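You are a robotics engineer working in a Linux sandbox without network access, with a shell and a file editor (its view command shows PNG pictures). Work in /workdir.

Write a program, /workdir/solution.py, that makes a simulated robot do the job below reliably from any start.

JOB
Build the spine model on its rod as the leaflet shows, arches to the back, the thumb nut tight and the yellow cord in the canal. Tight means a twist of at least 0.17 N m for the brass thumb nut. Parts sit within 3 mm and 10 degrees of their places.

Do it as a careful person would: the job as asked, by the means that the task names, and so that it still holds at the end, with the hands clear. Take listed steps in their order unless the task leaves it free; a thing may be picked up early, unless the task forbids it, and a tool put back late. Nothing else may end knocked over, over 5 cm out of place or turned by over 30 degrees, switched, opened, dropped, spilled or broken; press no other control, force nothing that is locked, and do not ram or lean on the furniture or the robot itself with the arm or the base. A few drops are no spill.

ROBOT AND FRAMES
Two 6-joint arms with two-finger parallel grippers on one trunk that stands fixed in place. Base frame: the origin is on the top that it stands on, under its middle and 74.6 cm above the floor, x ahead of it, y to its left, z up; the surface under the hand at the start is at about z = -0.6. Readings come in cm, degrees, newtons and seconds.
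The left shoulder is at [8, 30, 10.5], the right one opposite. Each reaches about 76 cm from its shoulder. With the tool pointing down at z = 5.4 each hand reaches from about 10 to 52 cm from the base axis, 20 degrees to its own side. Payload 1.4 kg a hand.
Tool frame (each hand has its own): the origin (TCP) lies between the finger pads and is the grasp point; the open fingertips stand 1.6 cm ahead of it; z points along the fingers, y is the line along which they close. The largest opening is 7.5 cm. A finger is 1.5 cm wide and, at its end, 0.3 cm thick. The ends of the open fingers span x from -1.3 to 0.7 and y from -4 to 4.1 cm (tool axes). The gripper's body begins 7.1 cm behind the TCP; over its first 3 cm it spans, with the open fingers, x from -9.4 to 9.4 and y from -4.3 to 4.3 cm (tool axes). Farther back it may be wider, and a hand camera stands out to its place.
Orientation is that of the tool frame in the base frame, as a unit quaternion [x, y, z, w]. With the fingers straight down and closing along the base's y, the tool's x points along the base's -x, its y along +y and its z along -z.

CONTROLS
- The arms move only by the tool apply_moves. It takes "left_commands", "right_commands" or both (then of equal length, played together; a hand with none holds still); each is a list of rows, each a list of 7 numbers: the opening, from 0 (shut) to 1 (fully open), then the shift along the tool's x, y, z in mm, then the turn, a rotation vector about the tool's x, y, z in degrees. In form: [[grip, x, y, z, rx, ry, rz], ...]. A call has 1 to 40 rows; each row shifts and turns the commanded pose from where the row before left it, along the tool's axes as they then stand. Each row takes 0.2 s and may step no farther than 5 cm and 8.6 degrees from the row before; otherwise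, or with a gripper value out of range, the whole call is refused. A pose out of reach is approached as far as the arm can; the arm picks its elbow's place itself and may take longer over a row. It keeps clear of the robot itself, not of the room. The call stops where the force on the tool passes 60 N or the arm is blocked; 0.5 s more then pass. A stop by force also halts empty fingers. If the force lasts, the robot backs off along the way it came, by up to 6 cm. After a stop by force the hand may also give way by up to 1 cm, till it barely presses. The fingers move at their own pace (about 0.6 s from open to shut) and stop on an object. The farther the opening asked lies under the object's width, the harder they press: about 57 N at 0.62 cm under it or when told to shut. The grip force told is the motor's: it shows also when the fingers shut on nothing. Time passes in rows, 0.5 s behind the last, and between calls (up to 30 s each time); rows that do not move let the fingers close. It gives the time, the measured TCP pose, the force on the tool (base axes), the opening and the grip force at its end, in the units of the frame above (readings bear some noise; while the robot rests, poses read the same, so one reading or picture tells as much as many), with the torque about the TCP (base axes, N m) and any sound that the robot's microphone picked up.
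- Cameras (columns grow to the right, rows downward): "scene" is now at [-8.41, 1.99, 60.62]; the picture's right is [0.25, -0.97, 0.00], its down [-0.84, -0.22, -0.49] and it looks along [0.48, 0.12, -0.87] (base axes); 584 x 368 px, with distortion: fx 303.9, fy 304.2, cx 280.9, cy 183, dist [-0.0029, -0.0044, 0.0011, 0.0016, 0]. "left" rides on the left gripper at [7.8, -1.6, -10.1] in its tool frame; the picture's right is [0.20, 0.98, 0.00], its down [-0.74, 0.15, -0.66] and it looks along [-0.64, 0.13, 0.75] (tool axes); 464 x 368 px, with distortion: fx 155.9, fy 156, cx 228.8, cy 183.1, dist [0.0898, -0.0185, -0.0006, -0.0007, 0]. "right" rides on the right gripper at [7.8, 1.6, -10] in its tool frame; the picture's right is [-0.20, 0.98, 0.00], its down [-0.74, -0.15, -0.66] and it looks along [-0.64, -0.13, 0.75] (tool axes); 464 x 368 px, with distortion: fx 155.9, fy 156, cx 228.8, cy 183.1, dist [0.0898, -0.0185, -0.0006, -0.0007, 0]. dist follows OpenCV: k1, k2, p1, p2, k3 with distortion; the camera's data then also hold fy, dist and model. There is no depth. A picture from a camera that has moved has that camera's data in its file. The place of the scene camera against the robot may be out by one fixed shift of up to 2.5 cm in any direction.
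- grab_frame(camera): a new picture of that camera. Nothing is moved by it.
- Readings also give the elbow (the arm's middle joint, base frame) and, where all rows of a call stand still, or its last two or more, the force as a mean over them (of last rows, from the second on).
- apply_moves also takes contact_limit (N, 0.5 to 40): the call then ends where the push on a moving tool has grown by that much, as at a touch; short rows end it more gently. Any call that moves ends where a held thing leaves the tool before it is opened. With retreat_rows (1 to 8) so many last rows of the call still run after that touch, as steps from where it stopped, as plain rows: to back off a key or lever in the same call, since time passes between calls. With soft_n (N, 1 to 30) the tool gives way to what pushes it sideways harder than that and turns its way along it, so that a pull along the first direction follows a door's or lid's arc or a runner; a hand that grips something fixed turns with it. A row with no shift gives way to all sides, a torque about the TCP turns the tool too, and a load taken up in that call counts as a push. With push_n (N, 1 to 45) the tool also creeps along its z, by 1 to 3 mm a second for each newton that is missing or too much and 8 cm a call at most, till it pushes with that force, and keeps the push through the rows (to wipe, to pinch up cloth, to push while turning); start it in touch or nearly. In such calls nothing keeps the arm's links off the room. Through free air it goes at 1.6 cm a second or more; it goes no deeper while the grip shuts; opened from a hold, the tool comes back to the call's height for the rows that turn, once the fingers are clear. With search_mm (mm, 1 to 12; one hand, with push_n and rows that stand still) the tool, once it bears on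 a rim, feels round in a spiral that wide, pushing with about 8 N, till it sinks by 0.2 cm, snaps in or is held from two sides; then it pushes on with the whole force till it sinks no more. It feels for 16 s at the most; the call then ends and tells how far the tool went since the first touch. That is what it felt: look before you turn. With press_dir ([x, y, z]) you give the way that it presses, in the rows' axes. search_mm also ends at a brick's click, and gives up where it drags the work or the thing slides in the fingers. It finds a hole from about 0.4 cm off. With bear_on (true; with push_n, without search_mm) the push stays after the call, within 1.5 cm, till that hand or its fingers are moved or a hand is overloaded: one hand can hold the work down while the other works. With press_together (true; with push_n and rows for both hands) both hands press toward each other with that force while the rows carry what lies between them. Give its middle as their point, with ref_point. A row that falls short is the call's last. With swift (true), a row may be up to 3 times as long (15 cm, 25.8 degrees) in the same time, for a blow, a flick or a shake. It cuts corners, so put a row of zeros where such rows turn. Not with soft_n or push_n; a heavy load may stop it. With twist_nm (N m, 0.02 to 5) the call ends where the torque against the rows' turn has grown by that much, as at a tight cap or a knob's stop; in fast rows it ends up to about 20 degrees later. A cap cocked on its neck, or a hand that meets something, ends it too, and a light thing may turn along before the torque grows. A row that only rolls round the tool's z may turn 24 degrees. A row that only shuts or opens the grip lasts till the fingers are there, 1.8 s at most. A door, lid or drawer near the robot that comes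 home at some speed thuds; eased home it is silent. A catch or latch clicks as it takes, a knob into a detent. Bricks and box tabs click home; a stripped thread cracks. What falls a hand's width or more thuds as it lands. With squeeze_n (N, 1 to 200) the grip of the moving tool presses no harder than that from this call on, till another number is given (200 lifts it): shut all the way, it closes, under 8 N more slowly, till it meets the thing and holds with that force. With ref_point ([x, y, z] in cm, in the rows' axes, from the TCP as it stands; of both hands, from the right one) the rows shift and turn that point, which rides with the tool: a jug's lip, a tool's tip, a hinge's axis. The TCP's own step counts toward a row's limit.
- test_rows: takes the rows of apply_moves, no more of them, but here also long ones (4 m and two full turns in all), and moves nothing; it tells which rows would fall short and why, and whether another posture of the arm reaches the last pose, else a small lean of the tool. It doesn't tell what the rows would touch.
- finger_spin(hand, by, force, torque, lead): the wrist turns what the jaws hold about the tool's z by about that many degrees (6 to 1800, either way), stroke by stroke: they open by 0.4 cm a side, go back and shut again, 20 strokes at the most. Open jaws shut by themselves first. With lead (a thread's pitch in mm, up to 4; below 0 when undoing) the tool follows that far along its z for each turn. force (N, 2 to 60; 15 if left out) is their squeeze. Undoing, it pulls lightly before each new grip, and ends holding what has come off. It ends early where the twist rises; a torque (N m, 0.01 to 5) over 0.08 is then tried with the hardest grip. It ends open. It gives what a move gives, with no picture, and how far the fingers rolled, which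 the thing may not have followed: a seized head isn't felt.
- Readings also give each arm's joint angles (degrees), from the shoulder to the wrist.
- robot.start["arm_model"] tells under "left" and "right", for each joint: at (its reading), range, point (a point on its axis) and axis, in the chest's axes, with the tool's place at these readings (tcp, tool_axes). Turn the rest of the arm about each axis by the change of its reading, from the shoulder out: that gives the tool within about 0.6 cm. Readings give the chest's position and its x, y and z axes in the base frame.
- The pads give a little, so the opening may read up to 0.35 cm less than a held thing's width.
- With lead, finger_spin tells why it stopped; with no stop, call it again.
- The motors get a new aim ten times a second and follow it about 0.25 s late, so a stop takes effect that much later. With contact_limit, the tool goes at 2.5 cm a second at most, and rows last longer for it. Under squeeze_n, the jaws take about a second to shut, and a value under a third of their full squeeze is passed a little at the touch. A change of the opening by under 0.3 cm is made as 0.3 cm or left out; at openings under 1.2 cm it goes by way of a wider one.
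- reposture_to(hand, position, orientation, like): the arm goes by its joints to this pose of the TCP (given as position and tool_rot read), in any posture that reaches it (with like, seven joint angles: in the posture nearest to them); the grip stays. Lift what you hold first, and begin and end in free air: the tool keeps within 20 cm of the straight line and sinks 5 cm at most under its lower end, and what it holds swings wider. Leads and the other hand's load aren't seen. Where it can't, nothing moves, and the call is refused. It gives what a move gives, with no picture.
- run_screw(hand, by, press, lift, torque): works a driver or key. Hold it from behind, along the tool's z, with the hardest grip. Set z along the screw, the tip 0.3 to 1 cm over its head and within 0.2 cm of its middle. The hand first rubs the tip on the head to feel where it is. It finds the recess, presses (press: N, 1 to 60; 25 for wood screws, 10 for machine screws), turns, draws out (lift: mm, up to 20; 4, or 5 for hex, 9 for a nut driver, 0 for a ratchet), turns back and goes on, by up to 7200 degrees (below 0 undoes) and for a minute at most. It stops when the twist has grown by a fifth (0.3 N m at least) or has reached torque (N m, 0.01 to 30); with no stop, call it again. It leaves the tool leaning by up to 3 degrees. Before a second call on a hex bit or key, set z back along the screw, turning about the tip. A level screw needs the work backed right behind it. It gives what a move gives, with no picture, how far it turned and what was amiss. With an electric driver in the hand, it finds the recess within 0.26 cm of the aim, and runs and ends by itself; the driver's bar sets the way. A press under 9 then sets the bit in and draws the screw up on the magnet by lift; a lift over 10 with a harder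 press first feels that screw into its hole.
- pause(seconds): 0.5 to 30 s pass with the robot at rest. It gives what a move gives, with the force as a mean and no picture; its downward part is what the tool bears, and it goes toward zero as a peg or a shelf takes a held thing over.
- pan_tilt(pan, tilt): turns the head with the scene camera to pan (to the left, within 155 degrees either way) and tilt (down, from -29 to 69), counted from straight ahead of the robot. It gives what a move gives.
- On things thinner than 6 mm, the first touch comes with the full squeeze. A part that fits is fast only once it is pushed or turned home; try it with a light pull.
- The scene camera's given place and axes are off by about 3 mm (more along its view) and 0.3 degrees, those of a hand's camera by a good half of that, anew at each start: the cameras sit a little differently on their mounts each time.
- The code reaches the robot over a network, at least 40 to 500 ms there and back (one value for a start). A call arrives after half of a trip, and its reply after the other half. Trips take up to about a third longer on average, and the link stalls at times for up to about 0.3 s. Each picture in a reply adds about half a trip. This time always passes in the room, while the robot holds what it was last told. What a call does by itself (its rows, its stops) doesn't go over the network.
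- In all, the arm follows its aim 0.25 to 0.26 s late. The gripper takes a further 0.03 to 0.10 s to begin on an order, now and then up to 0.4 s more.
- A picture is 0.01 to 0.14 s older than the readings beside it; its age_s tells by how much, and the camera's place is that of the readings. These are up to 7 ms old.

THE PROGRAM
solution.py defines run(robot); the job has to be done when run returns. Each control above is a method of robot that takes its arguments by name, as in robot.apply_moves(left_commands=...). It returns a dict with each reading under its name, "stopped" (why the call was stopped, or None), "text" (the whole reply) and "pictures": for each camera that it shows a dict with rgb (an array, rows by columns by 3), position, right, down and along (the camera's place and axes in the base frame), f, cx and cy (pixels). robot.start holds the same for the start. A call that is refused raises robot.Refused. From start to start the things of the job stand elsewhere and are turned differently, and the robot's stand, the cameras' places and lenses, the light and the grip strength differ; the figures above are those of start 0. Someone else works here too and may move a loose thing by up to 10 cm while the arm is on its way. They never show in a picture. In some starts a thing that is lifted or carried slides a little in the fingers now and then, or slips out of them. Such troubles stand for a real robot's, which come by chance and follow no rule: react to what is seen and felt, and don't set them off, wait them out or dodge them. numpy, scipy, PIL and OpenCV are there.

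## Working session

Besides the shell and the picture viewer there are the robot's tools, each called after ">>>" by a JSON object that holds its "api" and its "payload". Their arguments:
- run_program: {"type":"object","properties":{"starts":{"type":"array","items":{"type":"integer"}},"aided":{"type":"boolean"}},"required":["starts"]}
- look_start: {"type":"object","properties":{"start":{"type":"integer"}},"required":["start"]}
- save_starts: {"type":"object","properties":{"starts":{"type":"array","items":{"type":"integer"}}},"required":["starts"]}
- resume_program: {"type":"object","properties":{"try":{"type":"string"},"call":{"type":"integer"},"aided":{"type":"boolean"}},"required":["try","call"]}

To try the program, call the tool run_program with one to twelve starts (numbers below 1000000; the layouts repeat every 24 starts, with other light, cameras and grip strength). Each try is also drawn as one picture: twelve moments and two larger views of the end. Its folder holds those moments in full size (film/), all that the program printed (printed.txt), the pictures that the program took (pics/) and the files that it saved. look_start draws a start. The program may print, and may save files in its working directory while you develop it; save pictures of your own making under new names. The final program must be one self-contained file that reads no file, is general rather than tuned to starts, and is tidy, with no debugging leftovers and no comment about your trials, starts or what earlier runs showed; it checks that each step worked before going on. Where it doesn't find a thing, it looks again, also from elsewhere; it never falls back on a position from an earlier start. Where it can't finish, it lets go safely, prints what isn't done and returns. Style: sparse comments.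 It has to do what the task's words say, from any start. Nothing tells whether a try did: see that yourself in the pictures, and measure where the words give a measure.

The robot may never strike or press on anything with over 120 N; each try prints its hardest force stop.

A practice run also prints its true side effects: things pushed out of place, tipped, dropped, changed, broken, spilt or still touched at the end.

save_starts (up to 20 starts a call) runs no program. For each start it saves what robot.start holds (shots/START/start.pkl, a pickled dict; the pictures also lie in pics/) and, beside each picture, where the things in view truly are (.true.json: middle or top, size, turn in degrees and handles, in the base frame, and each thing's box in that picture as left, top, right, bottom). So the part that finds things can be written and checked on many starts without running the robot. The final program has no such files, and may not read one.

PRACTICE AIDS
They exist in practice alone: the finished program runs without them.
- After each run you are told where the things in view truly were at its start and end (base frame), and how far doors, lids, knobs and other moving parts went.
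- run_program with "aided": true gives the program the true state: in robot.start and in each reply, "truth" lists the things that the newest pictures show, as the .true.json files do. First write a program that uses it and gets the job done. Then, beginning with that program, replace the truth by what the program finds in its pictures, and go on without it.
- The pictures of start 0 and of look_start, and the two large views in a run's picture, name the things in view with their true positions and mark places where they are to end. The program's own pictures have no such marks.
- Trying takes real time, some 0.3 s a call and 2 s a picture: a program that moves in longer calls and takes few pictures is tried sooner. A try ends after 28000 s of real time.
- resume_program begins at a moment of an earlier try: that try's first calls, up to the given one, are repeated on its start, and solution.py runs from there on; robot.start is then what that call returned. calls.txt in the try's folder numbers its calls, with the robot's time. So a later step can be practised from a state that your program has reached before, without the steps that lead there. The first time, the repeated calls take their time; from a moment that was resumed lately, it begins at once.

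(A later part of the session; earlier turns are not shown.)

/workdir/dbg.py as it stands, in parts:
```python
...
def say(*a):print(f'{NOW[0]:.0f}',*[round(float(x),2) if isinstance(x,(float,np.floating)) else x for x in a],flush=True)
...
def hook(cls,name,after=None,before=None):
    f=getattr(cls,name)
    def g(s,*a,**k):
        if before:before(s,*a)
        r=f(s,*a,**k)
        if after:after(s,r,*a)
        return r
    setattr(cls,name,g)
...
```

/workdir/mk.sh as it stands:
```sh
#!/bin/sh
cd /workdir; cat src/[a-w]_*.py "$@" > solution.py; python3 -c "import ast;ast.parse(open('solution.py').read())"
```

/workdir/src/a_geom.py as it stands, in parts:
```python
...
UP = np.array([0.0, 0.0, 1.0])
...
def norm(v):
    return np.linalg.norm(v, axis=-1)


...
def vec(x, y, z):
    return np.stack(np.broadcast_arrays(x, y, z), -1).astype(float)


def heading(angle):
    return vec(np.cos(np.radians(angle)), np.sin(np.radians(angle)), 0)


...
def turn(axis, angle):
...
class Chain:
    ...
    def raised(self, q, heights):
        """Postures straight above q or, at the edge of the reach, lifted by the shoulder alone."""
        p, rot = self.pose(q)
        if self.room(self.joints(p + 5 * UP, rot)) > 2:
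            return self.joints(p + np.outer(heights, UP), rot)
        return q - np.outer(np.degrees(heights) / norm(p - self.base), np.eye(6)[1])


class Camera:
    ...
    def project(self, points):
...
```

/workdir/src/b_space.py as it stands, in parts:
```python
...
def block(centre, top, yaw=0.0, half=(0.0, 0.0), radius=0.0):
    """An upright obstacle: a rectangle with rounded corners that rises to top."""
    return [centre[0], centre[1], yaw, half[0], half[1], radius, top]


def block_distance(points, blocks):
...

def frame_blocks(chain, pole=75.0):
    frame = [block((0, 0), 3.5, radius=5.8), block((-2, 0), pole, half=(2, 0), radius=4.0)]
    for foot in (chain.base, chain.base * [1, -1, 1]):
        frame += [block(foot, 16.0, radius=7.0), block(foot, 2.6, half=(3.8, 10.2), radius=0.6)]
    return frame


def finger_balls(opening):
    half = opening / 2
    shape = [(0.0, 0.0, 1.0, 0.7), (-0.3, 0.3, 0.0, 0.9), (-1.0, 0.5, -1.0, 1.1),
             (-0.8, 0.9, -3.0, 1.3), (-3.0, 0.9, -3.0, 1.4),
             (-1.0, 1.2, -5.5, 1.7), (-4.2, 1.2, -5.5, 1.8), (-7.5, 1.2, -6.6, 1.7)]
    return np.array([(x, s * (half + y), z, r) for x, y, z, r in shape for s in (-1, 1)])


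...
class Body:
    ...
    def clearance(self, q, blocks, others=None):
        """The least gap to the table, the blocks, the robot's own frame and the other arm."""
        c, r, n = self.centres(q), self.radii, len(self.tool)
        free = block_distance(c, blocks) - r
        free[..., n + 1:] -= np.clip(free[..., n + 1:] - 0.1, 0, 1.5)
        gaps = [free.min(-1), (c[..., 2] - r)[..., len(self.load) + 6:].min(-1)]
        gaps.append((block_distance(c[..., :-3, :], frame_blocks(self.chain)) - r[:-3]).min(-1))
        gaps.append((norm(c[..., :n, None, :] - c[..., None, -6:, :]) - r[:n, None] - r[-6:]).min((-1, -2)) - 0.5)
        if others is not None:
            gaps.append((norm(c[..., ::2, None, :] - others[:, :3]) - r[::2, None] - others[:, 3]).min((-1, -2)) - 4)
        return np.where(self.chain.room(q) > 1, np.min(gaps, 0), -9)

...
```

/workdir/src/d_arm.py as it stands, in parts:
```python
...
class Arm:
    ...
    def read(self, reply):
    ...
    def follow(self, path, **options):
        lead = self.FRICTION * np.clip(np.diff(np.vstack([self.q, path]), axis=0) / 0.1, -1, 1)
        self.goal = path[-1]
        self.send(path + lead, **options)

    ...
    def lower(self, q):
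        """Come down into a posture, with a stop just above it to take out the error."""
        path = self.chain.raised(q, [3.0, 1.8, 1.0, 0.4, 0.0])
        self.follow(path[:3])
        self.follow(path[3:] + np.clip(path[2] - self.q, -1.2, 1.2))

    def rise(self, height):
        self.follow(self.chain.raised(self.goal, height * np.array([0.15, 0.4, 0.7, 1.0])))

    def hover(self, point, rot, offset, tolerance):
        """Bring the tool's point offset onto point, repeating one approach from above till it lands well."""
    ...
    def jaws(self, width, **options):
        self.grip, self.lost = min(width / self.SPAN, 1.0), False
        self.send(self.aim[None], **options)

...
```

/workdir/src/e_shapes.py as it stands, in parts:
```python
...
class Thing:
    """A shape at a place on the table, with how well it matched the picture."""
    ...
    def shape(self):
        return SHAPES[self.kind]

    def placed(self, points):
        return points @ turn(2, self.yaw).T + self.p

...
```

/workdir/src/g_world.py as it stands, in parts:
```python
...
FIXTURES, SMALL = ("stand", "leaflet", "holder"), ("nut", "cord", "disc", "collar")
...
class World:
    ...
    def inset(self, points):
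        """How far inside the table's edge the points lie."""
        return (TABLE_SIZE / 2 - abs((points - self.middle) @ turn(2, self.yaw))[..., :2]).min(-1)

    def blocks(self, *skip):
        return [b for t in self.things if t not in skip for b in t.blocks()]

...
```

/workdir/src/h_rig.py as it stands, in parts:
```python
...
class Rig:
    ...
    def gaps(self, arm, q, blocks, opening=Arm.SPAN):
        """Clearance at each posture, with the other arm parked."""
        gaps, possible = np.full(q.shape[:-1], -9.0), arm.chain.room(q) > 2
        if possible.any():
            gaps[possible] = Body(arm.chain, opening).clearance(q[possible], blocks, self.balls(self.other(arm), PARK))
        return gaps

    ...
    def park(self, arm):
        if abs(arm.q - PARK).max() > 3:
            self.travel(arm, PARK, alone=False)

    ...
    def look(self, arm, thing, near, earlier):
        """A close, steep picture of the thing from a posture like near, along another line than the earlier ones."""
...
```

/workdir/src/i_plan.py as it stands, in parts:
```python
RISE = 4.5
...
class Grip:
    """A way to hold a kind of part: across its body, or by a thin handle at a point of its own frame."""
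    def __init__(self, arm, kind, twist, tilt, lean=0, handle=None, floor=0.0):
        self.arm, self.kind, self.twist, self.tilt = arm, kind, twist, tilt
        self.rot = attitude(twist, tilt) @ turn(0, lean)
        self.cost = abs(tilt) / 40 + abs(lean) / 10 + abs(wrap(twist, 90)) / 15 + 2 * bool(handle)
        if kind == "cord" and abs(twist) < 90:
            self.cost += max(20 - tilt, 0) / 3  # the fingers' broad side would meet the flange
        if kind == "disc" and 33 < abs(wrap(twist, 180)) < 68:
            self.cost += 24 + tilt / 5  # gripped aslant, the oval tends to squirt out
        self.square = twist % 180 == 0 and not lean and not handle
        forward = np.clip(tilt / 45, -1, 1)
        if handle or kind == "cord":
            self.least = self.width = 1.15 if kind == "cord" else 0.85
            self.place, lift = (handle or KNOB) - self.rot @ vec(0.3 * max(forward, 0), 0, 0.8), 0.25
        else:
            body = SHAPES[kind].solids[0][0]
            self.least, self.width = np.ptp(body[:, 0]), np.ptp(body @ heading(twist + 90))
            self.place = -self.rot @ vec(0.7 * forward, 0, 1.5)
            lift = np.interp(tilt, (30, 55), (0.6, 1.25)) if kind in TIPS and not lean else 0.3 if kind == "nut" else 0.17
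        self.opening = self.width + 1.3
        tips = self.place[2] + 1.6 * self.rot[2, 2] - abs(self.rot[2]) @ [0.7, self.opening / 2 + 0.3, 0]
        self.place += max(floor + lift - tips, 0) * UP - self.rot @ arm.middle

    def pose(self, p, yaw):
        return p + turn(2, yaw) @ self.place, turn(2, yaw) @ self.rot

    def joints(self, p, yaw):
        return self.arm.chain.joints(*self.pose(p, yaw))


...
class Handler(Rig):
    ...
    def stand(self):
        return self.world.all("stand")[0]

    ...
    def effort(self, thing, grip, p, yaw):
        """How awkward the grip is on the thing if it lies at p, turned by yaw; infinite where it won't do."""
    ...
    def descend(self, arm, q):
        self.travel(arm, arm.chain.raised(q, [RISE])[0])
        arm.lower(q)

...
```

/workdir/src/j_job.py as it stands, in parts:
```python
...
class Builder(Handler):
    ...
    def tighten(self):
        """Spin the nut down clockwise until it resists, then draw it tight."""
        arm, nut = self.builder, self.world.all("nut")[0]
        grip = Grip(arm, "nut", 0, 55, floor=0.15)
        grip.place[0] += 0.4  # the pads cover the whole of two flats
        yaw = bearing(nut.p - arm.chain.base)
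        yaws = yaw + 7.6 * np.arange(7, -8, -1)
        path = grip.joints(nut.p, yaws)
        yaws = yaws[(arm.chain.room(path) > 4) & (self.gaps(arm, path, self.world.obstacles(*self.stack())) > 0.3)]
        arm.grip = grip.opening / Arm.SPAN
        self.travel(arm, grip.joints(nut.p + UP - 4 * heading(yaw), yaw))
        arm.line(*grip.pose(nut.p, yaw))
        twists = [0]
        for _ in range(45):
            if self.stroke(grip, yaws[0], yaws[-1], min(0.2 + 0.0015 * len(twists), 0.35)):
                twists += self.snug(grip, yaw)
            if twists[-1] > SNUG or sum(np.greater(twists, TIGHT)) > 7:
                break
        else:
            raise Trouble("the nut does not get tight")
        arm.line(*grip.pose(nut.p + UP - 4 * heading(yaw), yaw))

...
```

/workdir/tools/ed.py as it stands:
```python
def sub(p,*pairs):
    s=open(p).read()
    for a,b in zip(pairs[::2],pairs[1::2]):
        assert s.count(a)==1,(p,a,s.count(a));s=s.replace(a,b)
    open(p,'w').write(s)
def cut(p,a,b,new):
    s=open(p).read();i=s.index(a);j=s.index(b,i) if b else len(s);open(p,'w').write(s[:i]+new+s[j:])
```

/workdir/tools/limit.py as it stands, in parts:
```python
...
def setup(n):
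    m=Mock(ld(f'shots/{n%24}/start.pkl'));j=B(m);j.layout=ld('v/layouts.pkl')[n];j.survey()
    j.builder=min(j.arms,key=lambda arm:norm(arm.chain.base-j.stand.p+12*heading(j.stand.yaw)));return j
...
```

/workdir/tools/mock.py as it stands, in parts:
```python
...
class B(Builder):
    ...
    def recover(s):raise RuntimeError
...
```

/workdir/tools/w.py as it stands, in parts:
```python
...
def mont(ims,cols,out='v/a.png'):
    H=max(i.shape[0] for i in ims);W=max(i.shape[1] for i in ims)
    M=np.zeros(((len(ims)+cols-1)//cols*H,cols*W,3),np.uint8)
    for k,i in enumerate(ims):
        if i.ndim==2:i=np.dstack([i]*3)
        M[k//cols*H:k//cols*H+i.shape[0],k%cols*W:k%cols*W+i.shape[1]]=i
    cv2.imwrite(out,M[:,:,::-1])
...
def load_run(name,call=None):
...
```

```bash
cd /workdir && python3 - <<'E'
import sys;sys.path.insert(0,'tools')
from ed import *
sub('src/d_arm.py','''        self.follow(path[3:] + np.clip(path[2] - self.q, -1.2, 1.2))
''','''        self.follow(path[3:] + np.clip(path[2] - self.q, -1.2, 1.2))
        for _ in range(3):
            high = self.pose()[0][2] - self.chain.pose(q)[0][2]
            if high > 0.12:
                self.follow(self.chain.raised(self.goal, [-min(high, 0.4)]))
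''')
sub('src/i_plan.py','''            self.place = -self.rot @ vec(0.7 * forward, 0, 1.5)
''','''            self.place = 0.25 * (kind == "nut") * forward * heading(twist) - self.rot @ vec(0.7 * forward, 0, 1.5)
''')
sub('src/j_job.py','grip.place[0] += 0.4 ','grip.place[0] += 0.15 ')
E
grep -n "0.15  #" src/j_job.py; cat tools/marg.py | head -30; cat src/g_world.py
```

```text
177:        grip.place[0] += 0.15  # the pads cover the whole of two flats
import sys;sys.path.insert(0,'tools')
from limit import *
rng=np.random.default_rng(0);C=[]
for d in glob.glob('runs/05[48]_*')+glob.glob('runs/04[01]_*'):
    S=ld(sorted(glob.glob(d+'/S*.pkl'),key=lambda f:int(os.path.basename(f)[1:-4]))[0]);L=ld('v/layouts.pkl')[int(d.split('start')[1])%24][2]
    sh=np.median([min((t['p']-u[1] for u in L if u[0]=='disc'),key=norm) for t in S['things'] if t['kind']=='disc'],0);C.append((S['cals'],sh))
for n in map(int,sys.argv[1:]):
    j=setup(n);P=j.world.parts();F=[t for t in j.world.things if t not in P]
    for t in P:
        j.world.things=F+[t];p0=t.p.copy();E=[];c=360//(t.shape.period or 15);al=np.arange(c)*360/c
        for k in rng.permutation(len(C))[:24]:
            for a,cal in zip(j.arms,C[k][0]):a.chain.cal=cal
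            for u in j.world.things:u.p=u.p+C[k][1]
            e=(np.inf,)
            for ways,en in((plain_ways,11),(odd_ways,20),(fine_ways,0)):
                e=min(e,min(((2*j.effort(t,g,t.p,t.yaw+al)+g.cost).min(),g.arm.side[0],g.twist,g.tilt) for g in[Grip(a,t.kind,*y) for a in j.arms for y in ways(t.kind)]))
                if e[0]<en:break
            for u in j.world.things:u.p=u.p-C[k][1]
            E.append(e)
            if e[0]<7:break
        if max(E)[0]>14:print(n,t.kind,p0[:2].round(),*['%.0f'%e[0] for e in sorted(E)],sorted(E)[len(E)//2][1:],flush=True)


STOCK = {"stand": 1, "leaflet": 1, "holder": 1, "vertebra": 6, "nut": 1, "cord": 1, "disc": 6, "collar": 1}
FIXTURES, SMALL = ("stand", "leaflet", "holder"), ("nut", "cord", "disc", "collar")
TABLE_SIZE = np.array([80, 120])
SURE = 0.7


def table_pose(views):
    """The middle and the yaw of the rectangle along whose edges the top's green falls off most."""
    centre, half, falls, fits = vec(35, 0, 0), 120, 0, []
    for view in views:
        image, valid, _ = overhead(view, open_pixels(view, []), centre, half, 1.0)
        slopes = np.clip(np.gradient(np.log(image + 10) @ [-0.6, 1, -0.4]), -0.06, 0.06) * cv2.erode(valid, None)
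        falls = falls - np.gradient(slopes[0], axis=0) - np.gradient(slopes[1], axis=1)
    for yaw in range(-45, 45):
        inside = cv2.blur(ndimage.rotate(cv2.GaussianBlur(falls, (0, 0), 2), yaw, reshape=False, order=1), (TABLE_SIZE + 1).tolist())
        fits.append((inside.max(), yaw, np.unravel_index(inside.argmax(), inside.shape)))
    _, yaw, (y, x) = max(fits)
    return centre + turn(2, yaw) @ vec(x - half, y - half, 0), yaw


def shows(view, mask, thing):
    eye = view.p - thing.p
    if unit(eye)[2] < 0.45 or norm(eye) / view.matrix[0, 0] > 0.3 + 0.01 * thing.shape.radius:
        return False
    pixels = view.project(thing.placed(thing.shape.points))[None].astype(np.float32)
    return cv2.remap(mask, pixels, None, cv2.INTER_NEAREST).mean() > (0.7 if thing.kind in FIXTURES else 0.92)


def hue(colour):
    return bearing(colour @ np.array([[1, 0], [-0.5, 0.866], [-0.5, -0.866]]))


class World:
    """What is known to lie on the table."""

    def __init__(self, views):
        self.middle, self.yaw = table_pose(views)
        self.things, self.refuted, self.knocks = [], [], []

    def all(self, kind):
        return [t for t in self.things if kind in (t.kind, family(t.kind))]

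    def parts(self):
        return [t for t in self.things if t.kind not in FIXTURES and t.p[2] < SACRUM_TOP / 2]

    def missing(self):
        return [kind for kind, count in STOCK.items() if len(self.all(kind)) < count]

    def lacking(self):
        return [kind for kind in self.missing() if kind not in FIXTURES]

    def inset(self, points):
        """How far inside the table's edge the points lie."""
        return (TABLE_SIZE / 2 - abs((points - self.middle) @ turn(2, self.yaw))[..., :2]).min(-1)

    def blocks(self, *skip):
        return [b for t in self.things if t not in skip for b in t.blocks()]

    def obstacles(self, *skip):
        left = heading(self.yaw + 90)
        furniture = [block(self.middle + side * left, top, self.yaw, (99, 50)) for side, top in ((-112, 99), (120, 15))]
        return self.blocks(*skip) + furniture + self.knocks

    def mask(self, view, *skip):
        key = np.array(self.blocks(*skip)).tobytes()
        if key not in view.masks:
            view.masks = dict(list(view.masks.items())[-2:])
            view.masks[key] = open_pixels(view, [t for t in self.things if t not in skip])
        return view.masks[key]

    def mask_for(self, view, thing):
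        """Where nothing can hide the thing; of the parts, only the cord can lie on a disc."""
        if thing.kind in FIXTURES:
            return self.mask(view, *[t for t in self.things if t.p[2] < SACRUM_TOP])
        return self.mask(view, *[t for t in self.parts() if (t.kind, thing.kind) != ("cord", "disc")])

    def seeds(self, view, mask, kind):
        """The places on the table that stand out most in the thing's own colour."""
        shape, cell = SHAPES[kind], 0.5
        image, valid, points = overhead(view, mask, self.middle + shape.height * UP, 150, cell)
        rays = view.p - points
        valid = (valid > 0) & (self.inset(points) > 1) & (unit(rays)[..., 2] > 0.35) & (norm(rays) < 0.45 * view.matrix[0, 0])
        if not valid.any():
            return []
        table = np.median(image[valid], 0)
        image[~valid] = table
        ground = table if kind in FIXTURES else cv2.medianBlur(image.astype(np.uint8), 31)
        likeness = ((image - ground) @ OPPONENT) @ unit((shape.colours[TOP] - shape.colours[TABLE]) @ OPPONENT)
        likeness = cv2.GaussianBlur(likeness, (0, 0), min(0.25 * shape.width, 4) / cell + 0.5) * valid
        peaks = (likeness == ndimage.maximum_filter(likeness, int(shape.radius / cell) + 5)) & (likeness > 4)
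        return points[peaks][np.argsort(-likeness[peaks])[:4 if kind in FIXTURES else 2 * STOCK[kind] + 6]] * [1, 1, 0]

    def candidates(self, view, kind):
        mask = self.mask(view, *self.things if kind == "leaflet" else ())
        radius = {"stand": 8, "leaflet": 20, "cord": 4}.get(kind, 0.6 * SHAPES[kind].width)
        for p in self.seeds(view, self.mask(view), kind):
            thing = locate(view, mask, Thing(kind, p, self.yaw), radius, 32 if kind in ("stand", "leaflet") else 180)
            if kind == "leaflet":
                thing = locate(view, mask, thing, 12, 16)  # its outline changes with the place it is seen at
            if thing.score > 0.45:
                thing = identify(view, mask, thing, 3) if kind == "vertebra" else thing
                thing.score -= max(0.55 - unit(view.p - thing.p)[2], 0)
                yield thing

    def taken(self, found, *skip):
        """Whether another thing of its family is known to lie there."""
        return any(norm(t.p - found.p) < 2.6 for t in self.all(family(found.kind)) if t not in skip)

    def seek(self, views, kind, least):
        found = [list(self.candidates(view, kind)) for view in views]

        def backing(thing):
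            return sum(sorted(max([t.score for t in seen if norm(t.p - thing.p) < 3], default=0) for seen in found)[-3:])

        for thing in sorted(itertools.chain(*found), key=lambda t: -t.score - 0.2 * backing(t)):
            doubt = 0.1 * sum(family(t.kind) == kind and norm(t.p - thing.p) < 4 for t in self.refuted)
            blocks = self.blocks(*[t for t in self.things if {t.kind, kind} == {"cord", "disc"}])
            apart = block_distance(thing.p, blocks + views[0].robot[0]) > (3 if kind in FIXTURES else -0.4)
            if kind == "leaflet":
                apart = apart and all(block_distance(t.p, thing.blocks()) > 6 for t in self.all("stand"))
            if kind in self.missing() and thing.score > least + doubt and apart and not self.taken(thing):
                good, shown = self.sightings(views, thing, 2)
                if len(good) >= 0.4 * shown or kind in FIXTURES:
                    self.things.append(thing)

    def search(self, views, least=0.62):
        """Look for the missing things in these pictures, the large ones and the sure fits first."""
        for kind in self.missing():
            self.seek(views, kind, SURE if kind in SMALL else least)
        for kind in self.missing():
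            if kind in SMALL and least < SURE:
                self.seek(views, kind, least)
        self.name_vertebrae()

    def sightings(self, views, thing, radius):
        """The good fits of a thing in the pictures that should show it, and the number of these pictures."""
        masks = [self.mask_for(view, thing) for view in views]
        fits = [(v, locate(v, mask, thing, radius, 16)) for v, mask in zip(views, masks) if shows(v, mask, thing)]
        return [(view, fit) for view, fit in fits if fit.score > 0.55], len(fits)

    def review(self, views, radius):
        """Place each thing by all the pictures that should show it; drop a part where most of them don't."""
        sightings = []
        for thing in list(self.things):
            good, shown = self.sightings(views, thing, radius)
            if len(good) <= 0.39 * shown and thing.kind not in FIXTURES:
                self.things.remove(thing)
            elif good:
                weights = [(t.score - 0.5) * (v.matrix[0, 0] * v.p[2] / norm(v.p - t.p) ** 2) ** 2 for v, t in good]
                for name in ("p", "yaw", "score", "colours"):
                    setattr(thing, name, np.average([getattr(t, name) for _, t in good], 0, weights))
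                sightings.append(good)
                if self.taken(thing, thing):
                    self.things.remove(thing)
        self.name_vertebrae()
        return sightings

    def revise(self, views):
        """Forget the doubtful parts and look for them anew."""
        self.review(views, 1.0)
        self.things = [t for t in self.things if t.kind in FIXTURES or t.score > SURE]
        self.search(views)

    def track(self, view):
        """Follow the parts that this picture shows to have been moved."""
        for thing in self.parts():
            mask = self.mask_for(view, thing)
            if shows(view, mask, thing) and locate(view, mask, thing, 1.5, 16).score < 0.5:
                found = locate(view, self.mask(view, thing), thing, 11)
                if found.score > SURE and not self.taken(found, thing):
                    thing.p, thing.yaw = found.p, found.yaw

    def drop(self, thing):
        self.things.remove(thing)
        self.refuted.append(thing)

    def name_vertebrae(self):
        bones = [t for t in self.parts() if family(t.kind) == "vertebra"]
        names = [name for name in TIPS if all(t in bones for t in self.all(name))]
        misfit = np.zeros((len(bones), len(names)))
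        for row, bone in zip(misfit, bones):
            tip = bone.colours[TIP] * BONE / np.maximum(bone.colours[EXTRA] + bone.colours[TOP], 20)
            trust = min(np.ptp(tip) / 25, 1) * np.clip(4 * bone.score - 2, 0.2, 1)
            row += [trust * np.log1p((wrap(hue(tip) - hue(TIPS[name])) / 10) ** 2) for name in names]
            if bone.gauged:
                row += [2 * min(((bone.gauged - VERTEBRAE[name][0]) / 0.13) ** 2, 2) for name in names]
        for i, k in zip(*linear_sum_assignment(misfit)):
            bones[i].kind = names[k]
```

```bash
cd /workdir; cat tools/mc.py tools/limit.py; cat tools/mock.py
```

```text
import sys;sys.path.insert(0,'tools')
from limit import *
rng=np.random.default_rng(int(sys.argv[1]));tot=0;bad=[];t0=time.time()
while time.time()-t0<float(sys.argv[2]):
    n=rng.integers(24);j=setup(n);P=j.world.parts();t=P[rng.integers(len(P))]
    t.p=t.p+rng.uniform(4,10)*heading(rng.uniform(0,360));t.yaw+=rng.uniform(-20,20)
    pts=t.placed(t.shape.points)*[1,1,0];F=frame_blocks(j.builder.chain);F=[F[0],F[3],F[5]]
    if block_distance(pts,j.world.blocks(t)+F).min()<.5 or j.world.inset(pts).min()<1:continue
    tot+=1
    if not j.plan(t,True):
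        try:u=j.next_move(t.kind)[0];ok=u.kind!=t.kind
        except Trouble:ok=False
        bad.append((n,t.kind,t.p,t.yaw));print(n,t.kind,t.p[:2].round(),'r',*[round(norm((t.p-a.chain.base)[:2])) for a in j.arms],'edge %.0f'%j.world.inset(t.p),'fix %.1f'%block_distance(pts,j.world.blocks(*P)).min(),'nb'*ok,flush=True)
print(len(bad),'of',tot);pickle.dump(bad,open(f'v/bad{sys.argv[1]}.pkl','wb'))
import sys;sys.path.insert(0,'tools')
from mock import *
def setup(n):
    m=Mock(ld(f'shots/{n%24}/start.pkl'));j=B(m);j.layout=ld('v/layouts.pkl')[n];j.survey()
    j.builder=min(j.arms,key=lambda arm:norm(arm.chain.base-j.stand.p+12*heading(j.stand.yaw)));return j
def terms(j,arm,q,blocks,opening):
    b=Body(arm.chain,opening);c,r,n=b.centres(q),b.radii,len(b.tool);F=frame_blocks(arm.chain);o=j.balls(j.other(arm),PARK)
    T={'things':(block_distance(c,blocks)-r).min(),'table':(c[:,2]-r)[6:].min()}
    for name,f in zip(('foot','pole','own','ownplate','oth','othplate'),F):T[name]=(block_distance(c[:-3],[f])-r[:-3]).min()
    T['self']=(norm(c[:n,None]-c[None,-6:])-r[:n,None]-r[-6:]).min()-.5
    T['arm']=(norm(c[::2,None]-o[:,:3])-r[::2,None]-o[:,3]).min()-4
    return T
if __name__=='__main__':
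  for n in range(24):
    j=setup(n)
    for t in j.world.parts():
        if t.kind!='disc':continue
        res={}
        for arm in j.arms:
            for tw in range(0,360,15):
                for tilt in(-35,-20,0,12,25,36,44,51):
                    g=Grip(arm,'disc',tw,tilt);q=g.joints(t.p,t.yaw)
                    if arm.chain.room(q)>2.5:
                        T=terms(j,arm,q,j.world.obstacles(*j.world.parts()),g.opening);k=abs(wrap(tw,90));m=min(T.values())
                        if k not in res or m>res[k][0]:res[k]=(m,arm.side[0],tw,tilt,{a:round(float(b),1) for a,b in T.items() if b<.5})
        if res.get(0,[-9])[0]<.6:
            print(n,t.p[:2],round(t.yaw))
            for k in sorted(res):print('    ',k,'%.2f'%res[k][0],*res[k][1:])
import sys;sys.path.insert(0,'tools')
import w;from w import *
class Mock:
    class Refused(Exception):pass
    def __init__(s,st):
        s.start=st;s.ch={k:Chain(st,k) for k in('left','right')};s.d=dict(st);s.d['text']='';s.q={k:np.array(st[k+'_joint angles'],float)[JOINTS] for k in s.ch};s.P={k:s.ch[k].nominal(s.q[k]) for k in s.ch};s.calls=0;s.width=0;s.tw=0
    def out(s,k):
        a=s.ch[k].nominal_joints(*s.P[k]);q=s.q[k]=np.clip(s.q[k],a-Arm.FRICTION,a+Arm.FRICTION);s.d[k+'_joint angles']=np.insert(q,2,0);s.d[k+'_position']=s.ch[k].nominal(q)[0];return dict(s.d)
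    def apply_moves(s,**kw):
        for k in s.ch:
            for r in kw.get(k+'_commands',[]):
                assert norm(r[1:4])<50 and norm(r[4:])<8.6 and 0<=r[0]<=1,r
                p,R=s.P[k];s.P[k]=p+R@r[1:4]/10,R@from_rotvec(r[4:]);s.d[k+'_opening']=r[0]*7.5 or s.width;s.d['clock']+=.2;s.out(k)
        s.d['clock']+=.8;s.calls+=1;s.tw+='twist_nm' in kw;return dict(s.d,stopped='the torque grew' if 'twist_nm' in kw and s.tw>=10 else None)
    def reposture_to(s,hand,position,orientation):s.P[hand]=np.array(position),Rotation.from_quat(orientation).as_matrix();s.d['clock']+=.8;s.calls+=1;return s.out(hand)
    def pause(s,seconds):return dict(s.d)
    def pan_tilt(s,pan,tilt):return dict(s.d)
    def grab_frame(s,camera):return s.start
def same(view,mask,t,*a):return Thing(t.kind,t.p,t.yaw,.9*(t.kind!='vertebra'),t.shape.colours)
w.locate=w.identify=same;w.rod_place=lambda v,p,*a:(LOG.append(f'rod{len(v)}'),p)[1];World.search=World.review=World.name_vertebrae=lambda *a:[]
LOG=[]
class B(Builder):
    def survey(s):
        for a in s.arms:s.fold(a)
        W=s.world=World.__new__(World);W.middle,W.yaw,T=s.layout;W.things=[same(0,0,Thing(*t)) for t in T];W.refuted=[];W.knocks=[]
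        for k in W.missing():
            if k not in FIXTURES:
                k=next(c for c in TIPS if not W.all(c)) if k=='vertebra' else k;s.builder=s.arms[0];t=same(0,0,Thing(k,vec(20,-10,0)));sp,c=s.free_spots(t);t.p=sp[c[:,0].argmin(),0];W.things.append(t)
        return []
    def calibrate(s,*a):return 0
    def explore(s):pass
    def snug(s,*a):super().snug(*a);return [.4]
    def gauge(s,*a):return 2.4
    def pick(s,t,g):s.robot.width=g.width;LOG.append(f'{t.kind[:2]}{g.arm.side[0].upper()}{g.tilt}'+('*%.0f'%g.cost)*int(g.cost>abs(g.tilt)/40+.1) if (g.twist,g.tilt) not in((0,50),(0,55)) or g.arm is not s.builder else '.');super().pick(t,g)
    def recover(s):raise RuntimeError
def one(n,layout=None):
    m=Mock(ld(f'shots/{n%24}/start.pkl'));job=B(m);job.layout=layout or ld('v/layouts.pkl')[n];LOG.clear();t0=time.time()
    try:
        job.prepare()
        for i,k in enumerate(ORDER,1):
            try:job.mount(k,i)
            except Trouble as e:
                LOG.append(f'<<{k}: {e}>>');job.held=None;job.world.things=[t for t in job.world.things if t.kind!=k or k=='disc'];job.world.things.append(Thing(k,job.stand.p+job.top*UP,job.stand.yaw))
        m.width=2.3;job.tighten();job.lay_cord();job.park(job.builder)
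    except Trouble as e:LOG.append(f'<<{e}>>')
    print(n,job.builder.side[0],round(m.d['clock']),m.calls,round(time.time()-t0),' '.join(LOG).replace(' .','.'),flush=True);return job
if __name__=='__main__':
    for n in map(int,sys.argv[1:]):one(n)
```

```bash
cd /workdir && cat > tools/cross.py <<'E'
import sys;sys.path.insert(0,'tools')
from limit import *
L=ld('v/layouts.pkl')
def cross(i,k):
    (m0,y0,T),(m1,y1,_)=L[i],L[k]
    return m1,y1,[(t[0],m1+turn(2,y1-y0)@(t[1]-m0),t[2]+y1-y0) for t in T]
def best(j,t):
    c=360//(t.shape.period or 15);al=np.arange(c)*360/c;e=(np.inf,)
    for ways,en in((plain_ways,11),(odd_ways,20),(fine_ways,0)):
        e=min(e,min(((2*j.effort(t,g,t.p,t.yaw+al)+g.cost).min(),g.arm.side[0],g.twist,g.tilt) for g in[Grip(a,t.kind,*y) for a in j.arms for y in ways(t.kind)]))
        if e[0]<en:break
    return e
if __name__=='__main__':
  rng=np.random.default_rng(int(sys.argv[1]));t0=time.time();j=setup(0);F=frame_blocks(j.builder.chain);F=[F[0],F[3],F[5]];tot=0;bad=[]
  reach=lambda p:min(norm((p-a.chain.base)[:2]) for a in j.arms)
  if sys.argv[1]=='0':
    print('real max reach',sorted(round(max(reach(t[1]) for t in L[i][2] if t[0] not in FIXTURES)) for i in range(24)))
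    print('cross',np.percentile([max(reach(t[1]) for t in cross(i,k)[2] if t[0] not in FIXTURES) for i in range(24) for k in range(24)],[25,50,75,85,90,95,99]))
  while time.time()-t0<float(sys.argv[2]):
    i,k=rng.permutation(24)[:2];j.world.middle,j.world.yaw,T=cross(i,k);T=[Thing(*t) for t in T];fx=[t for t in T if t.kind in FIXTURES];tot+=1
    for t in T:
        if t in fx:continue
        t.yaw=rng.uniform(0,360);j.world.things=fx+[t];pts=t.placed(t.shape.points)*[1,1,0]
        if block_distance(pts,F+j.world.blocks(t)).min()<.3:continue
        e=best(j,t)
        if e[0]>34:bad.append((i,k,t.kind,t.p,t.yaw,e[0]));print(t.kind[:4],t.p[:2].round(),'r%.0f edge%.0f fix%.0f e%.0f'%(reach(t.p),j.world.inset(t.p),block_distance(pts,j.world.blocks(t)).min(),e[0]),end='; ',flush=True)
  print(len(bad),'of',tot,'layouts');pickle.dump(bad,open(f'v/xbad{sys.argv[1]}.pkl','wb'))
E
export OMP_NUM_THREADS=1 OPENBLAS_NUM_THREADS=1; python3 tools/cross.py 0 150 > /tmp/c0 2>&1 & python3 tools/cross.py 1 150 > /tmp/c1 2>&1; wait; cat /tmp/c0 /tmp/c1
```

```text
real max reach [47, 50, 50, 51, 51, 51, 52, 52, 52, 53, 54, 54, 54, 55, 55, 55, 56, 56, 56, 56, 59, 64, 67, 68]
cross [51.22 53.76 57.   58.88 60.44 62.53 66.74]
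disc [ 13. -31.] r7 edge14 fix18 einf; disc [14. 30.] r8 edge20 fix12 einf; disc [ 13. -27.] r8 edge14 fix17 einf; disc [60. 12.] r57 edge14 fix10 e38; disc [ 13. -31.] r7 edge11 fix20 einf; disc [ 13. -29.] r7 edge13 fix22 einf; blue [70. 54.] r68 edge13 fix5 e37; disc [ 13. -31.] r7 edge14 fix18 einf; disc [ 13. -34.] r8 edge17 fix21 einf; 9 of 193 layouts
disc [60. 14.] r57 edge14 fix8 e46; disc [ 13. -31.] r7 edge14 fix18 einf; disc [ 13. -34.] r8 edge17 fix21 einf; disc [13. 27.] r7 edge20 fix12 einf; disc [ 13. -31.] r7 edge11 fix20 einf; disc [ 14. -28.] r8 edge13 fix22 einf; cord [ 15. -31.] r9 edge11 fix15 einf; 7 of 195 layouts
```

```bash
cd /workdir && python3 - <<'E'
exec(open('tools/w.py').read())
out=[]
for run in('058_start202','058_start214','054_start202','058_start209','058_start225'):
    D,V,W,ch=load_run(run)
    for v in V[4:]:
        if v.side=='scene':continue
        for s in('left','right'):
            b=ch[s].base*[1,1,0]+ch[s].cal[3:6]*[1,1,0];uv=v.project(b+5*UP);d=norm(v.p-b)
            if s!=v.side and 50<uv[0]<410 and 30<uv[1]<(150 if 140<uv[0]<340 else 300) and (b-v.p)@v.rot[:,2]>0:out.append((d+v.p[2],v,b,ch[s]))
out.sort(key=lambda o:o[0]);ims=[]
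for d,v,b,c in out[:6]:
    s=4;im=cv2.resize(v.rgb,None,fx=s,fy=s,interpolation=cv2.INTER_CUBIC)
    for r,z,col in((7,0,(255,0,255)),(4.5,2.2,(255,255,0)),(4.5,6,(0,255,255))):
        cv2.polylines(im,[((v.project(b+z*UP+r*heading(np.arange(0,360,10)))+.5)*s).astype(np.int32)],True,col,1,cv2.LINE_AA)
    ims.append(cv2.getRectSubPix(im,(520,520),tuple(map(float,v.project(b+5*UP)*s)))[::-1,::-1]);print(v.p,b,c.base)
mont(ims,3,'/tmp/a.png')
E
```

```text
[ 23.78 -10.84  15.85] [  5.85 -30.1    0.  ] [  5.99 -30.    10.51]
[ 7.77 -3.21 17.73] [  5.96 -29.79   0.  ] [  6.  -30.   10.5]
[16.94 12.84 12.12] [  5.66 -30.25   0.  ] [  6.01 -30.    10.5 ]
[18.2  12.73 12.13] [  5.39 -30.09   0.  ] [  6.  -30.   10.5]
[18.19 12.81 12.16] [  5.41 -30.1    0.  ] [  6.  -30.   10.5]
[17.92 12.49 12.89] [  5.96 -29.79   0.  ] [  6.  -30.   10.5]
```

View /tmp/a.png

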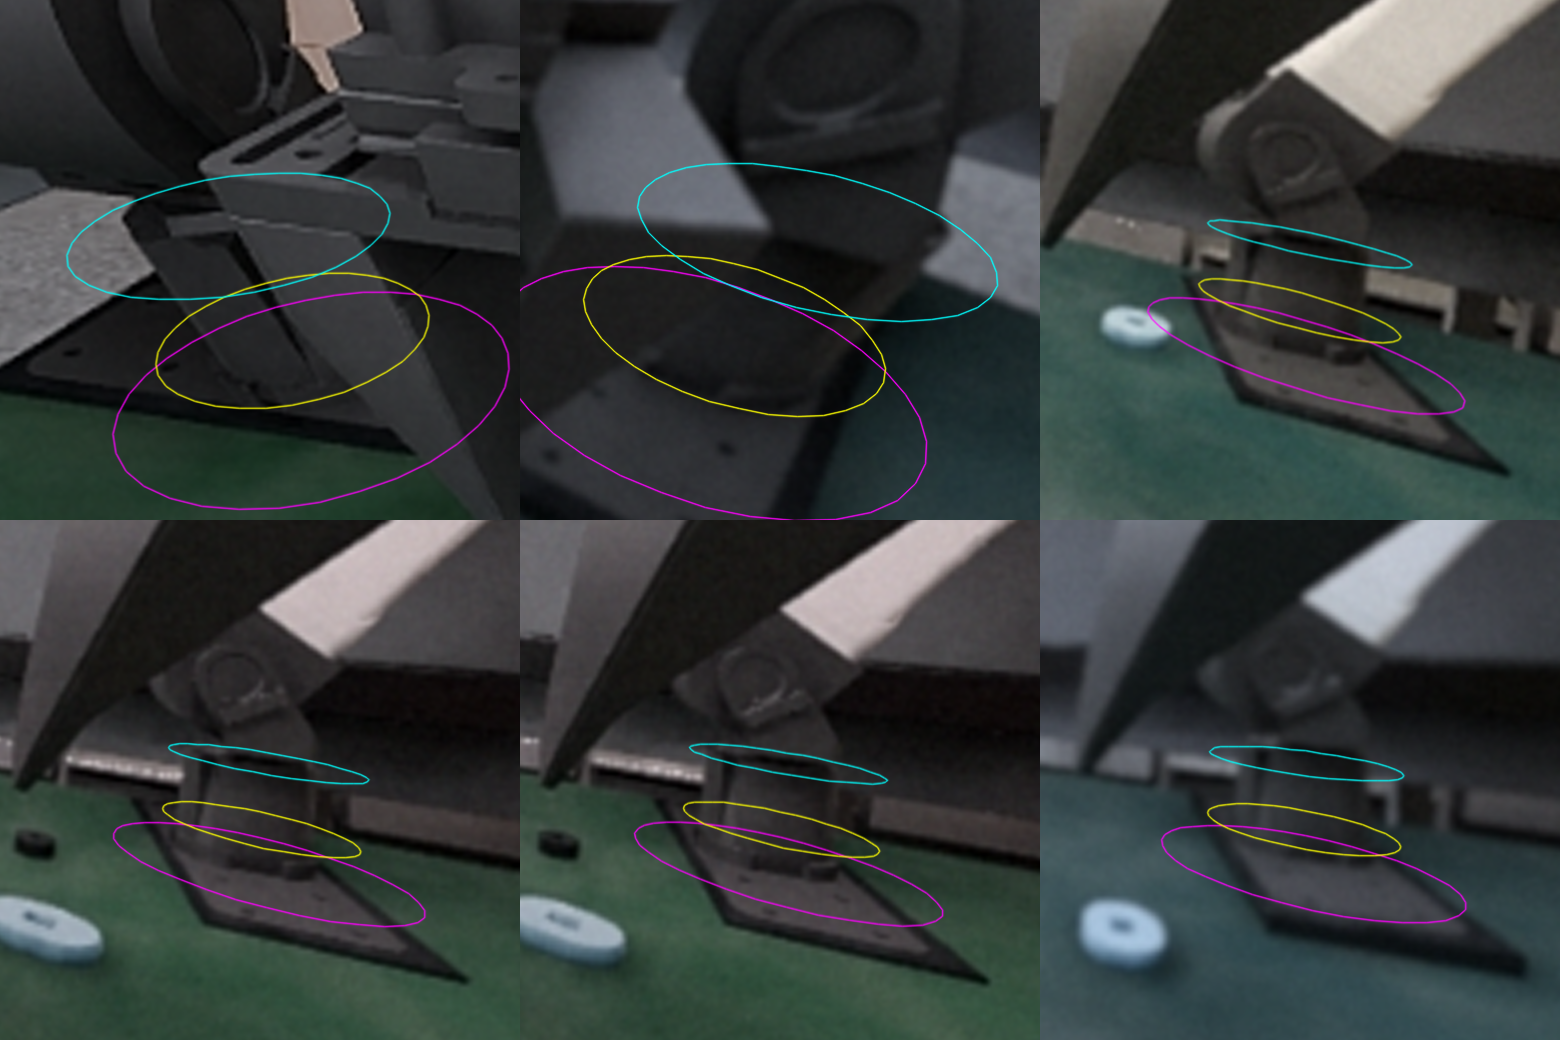

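```bash
cd /workdir && grep -n "frame_blocks" src/*.py | cut -c1-150 && python3 - <<'E'
import sys;sys.path.insert(0,'tools')
from ed import *
sub('src/b_space.py','def frame_blocks(chain, pole=75.0):','def frame_blocks(chain, pole=75.0, pedestal=7.0):',
'block(foot, 16.0, radius=7.0)','block(foot, 16.0, radius=pedestal)',
'''def finger_balls(''','''def frame_gap(chain, centres, radii):
    """The gap from balls to the robot's frame; the nook under a shoulder counts as a tight fit."""
    wide, slim = (block_distance(centres, frame_blocks(chain, pedestal=radius)) for radius in (7.0, 4.8))
    shoulder = norm(np.where([0, 1, 0], abs(centres), centres) - abs(chain.base) - UP) - 7.2
    return np.maximum(wide - radii, np.minimum(np.minimum(slim, shoulder) - radii, 0.2)).min(-1)


def finger_balls(''',
'''        gaps.append((block_distance(c[..., :-3, :], frame_blocks(self.chain)) - r[:-3]).min(-1))
''','''        gaps.append(frame_gap(self.chain, c[..., :-3, :], r[:-3]))
''')
E
cat > tools/xb.py <<'E'
import sys;sys.path.insert(0,'tools')
from cross import *
j=setup(0)
for i,k,kind,p,yaw,e in ld('v/xbad0.pkl')+ld('v/xbad1.pkl'):
    j.world.middle,j.world.yaw,T=cross(i,k);t=Thing(kind,p,yaw);j.world.things=[Thing(*u) for u in T if u[0] in FIXTURES]+[t]
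    b=best(j,t);print(kind,p[:2].round(1),round(yaw%180),'%.0f -> %.0f'%(e,b[0]),*b[1:])
E
python3 tools/xb.py
```

```text
src/b_space.py:27:def frame_blocks(chain, pole=75.0):
src/b_space.py:76:        gaps.append((block_distance(c[..., :-3, :], frame_blocks(self.chain)) - r[:-3]).min(-1))
src/h_rig.py:89:        view.robot = frame_blocks(arms[0].chain, 12.0), balls * [1, 1, 1, 1.25]
src/h_rig.py:155:        blocks = [b for b in self.world.blocks() + frame_blocks(self.arms[0].chain) if b[-1] > 2.7]
src/i_plan.py:133:        blocks = self.world.blocks(thing) + frame_blocks(self.builder.chain)
disc [ 12.6 -31.2] 30 inf -> inf
disc [13.9 29.7] 113 inf -> 14 l 107 -30
disc [ 13.5 -27.3] 28 inf -> 14 r 107 -30
disc [60.  11.7] 166 38 -> 38 l 56 -38
disc [ 12.9 -31.1] 125 inf -> inf
disc [ 12.9 -28.6] 44 inf -> 16 r 107 -38
blue [69.9 53.7] 51 37 -> 37 l -29 51
disc [ 12.6 -31.2] 144 inf -> inf
disc [ 13.  -33.7] 71 inf -> 35 r 64 -41
disc [60.3 13.6] 92 46 -> 46 l 135 -38
disc [ 13.4 -30.8] 14 inf -> 18 r 107 -30
disc [ 13.  -33.7] 16 inf -> inf
disc [12.8 27.4] 13 inf -> 17 l 0 -38
disc [ 12.9 -31.1] 57 inf -> inf
disc [ 13.9 -27.6] 169 inf -> 13 r 0 -38
cord [ 14.6 -31.4] 166 inf -> 23 r -21 12
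```

```bash
cd /workdir && cat > x14.py <<'E'

def bestgrip(j,t):
    e=(np.inf,None,0)
    for ways,en in((plain_ways,11),(odd_ways,20),(fine_ways,0)):
        for g in[Grip(a,t.kind,*y) for a in j.arms for y in ways(t.kind)]:
            c=2*j.effort(t,g,t.p,t.yaw+np.array([0,180.]))+g.cost
            if c.min()<e[0]:e=(c.min(),g,180*c.argmin())
        if e[0]<en:break
    return e
def extra(j,r):
    rng=np.random.default_rng(int(abs(j.stand.p[0])*1e4));n=0
    for _ in range(14):
        t=Thing('disc',vec(rng.uniform(13,14.3),rng.choice([-30,30])+rng.uniform(-4,4),0),rng.uniform(0,180))
        if block_distance(t.p,j.world.blocks())<5 or n>2:continue
        e,g,a=bestgrip(j,t)
        if g is None:say('X none',t.p[:2],t.yaw);continue
        n+=1;arm=g.arm;q=g.joints(t.p,t.yaw+a);stage='look'
        try:
            j.look(arm,t,q,[]);arm.grip=g.opening/7.5;stage='descend';j.descend(arm,q);err=arm.pose()[0]-g.pose(t.p,t.yaw+a)[0];f=arm.reply[arm.side+'_ft_force']
            stage='jaws';arm.jaws(g.width);stage='rise';arm.rise(RISE+.3);stage='park';j.park(arm)
            say('X ok',t.p[:2],arm.side[0],g.twist,g.tilt,e,err,f)
        except Trouble as x:say('X BAD',t.p[:2],arm.side[0],g.twist,g.tilt,e,stage,x);j.recover()
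        j.failed.clear()
hook(Builder,'prepare',extra)
hook(Arm,'lower',lambda s,r,q:say('  Z',s.robot.n-s._m-2,s.pose()[0][2]-s.chain.pose(q)[0][2],norm(s.pose()[0]-s.chain.base),bool(JOB[0].held)),lambda s,*a:setattr(s,'_m',s.robot.n))
E
export OMP_NUM_THREADS=1 OPENBLAS_NUM_THREADS=1; (python3 tools/mock.py 10 14 12 > /tmp/m1.txt 2>&1 & python3 tools/mock.py 22 7 4 > /tmp/m2.txt 2>&1; wait); cat /tmp/m1.txt /tmp/m2.txt | cut -c1-220; ./mk.sh dbg.py x14.py && python3 -c "import solution"
```

```text
10 l 871 457 23 rod5 diR36. reL0. diR0. orL0.. yeL0.. grL0. diL-20... puL-20.. nuR0. rod5 coR25 coL-8 <<the cord's yellow knob does not show above the canal>>
14 r 843 441 23 rod5 diR-20*1. reL0. diR25. orR-20. diR0... grR25.. blL0.... nuR48*2. rod5 coR25 coR-8 <<the cord's yellow knob does not show above the canal>>
12 l 847 439 27 rod4. reL0. diL0. orL0. diL-30*3. yeL0. diR0. grL0.... puL-20... rod4 coR44*4 coL-8 <<the cord's yellow knob does not show above the canal>>
22 l 933 473 24 rod5.. diR0. orR0. diR0. yeL25 yeL0.. grL-20*2. diR-20. blL0. diR0. puL0... rod5 coR0 coL-8 <<the cord's yellow knob does not show above the canal>>
7 r 865 445 21 rod5 diR25. reL0.. orL0. diR48*2. yeR0. diR0. grL25.... puL0. coR36*2.. rod5 coR-8 <<the cord's yellow knob does not show above the canal>>
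4 l 855 441 28 rod5 diL-20. reL0.. orL-20. diR25.. diL0. grL-20.. blL44*5.. puL-20... rod5 coR25 coL-8 <<the cord's yellow knob does not show above the canal>>
```

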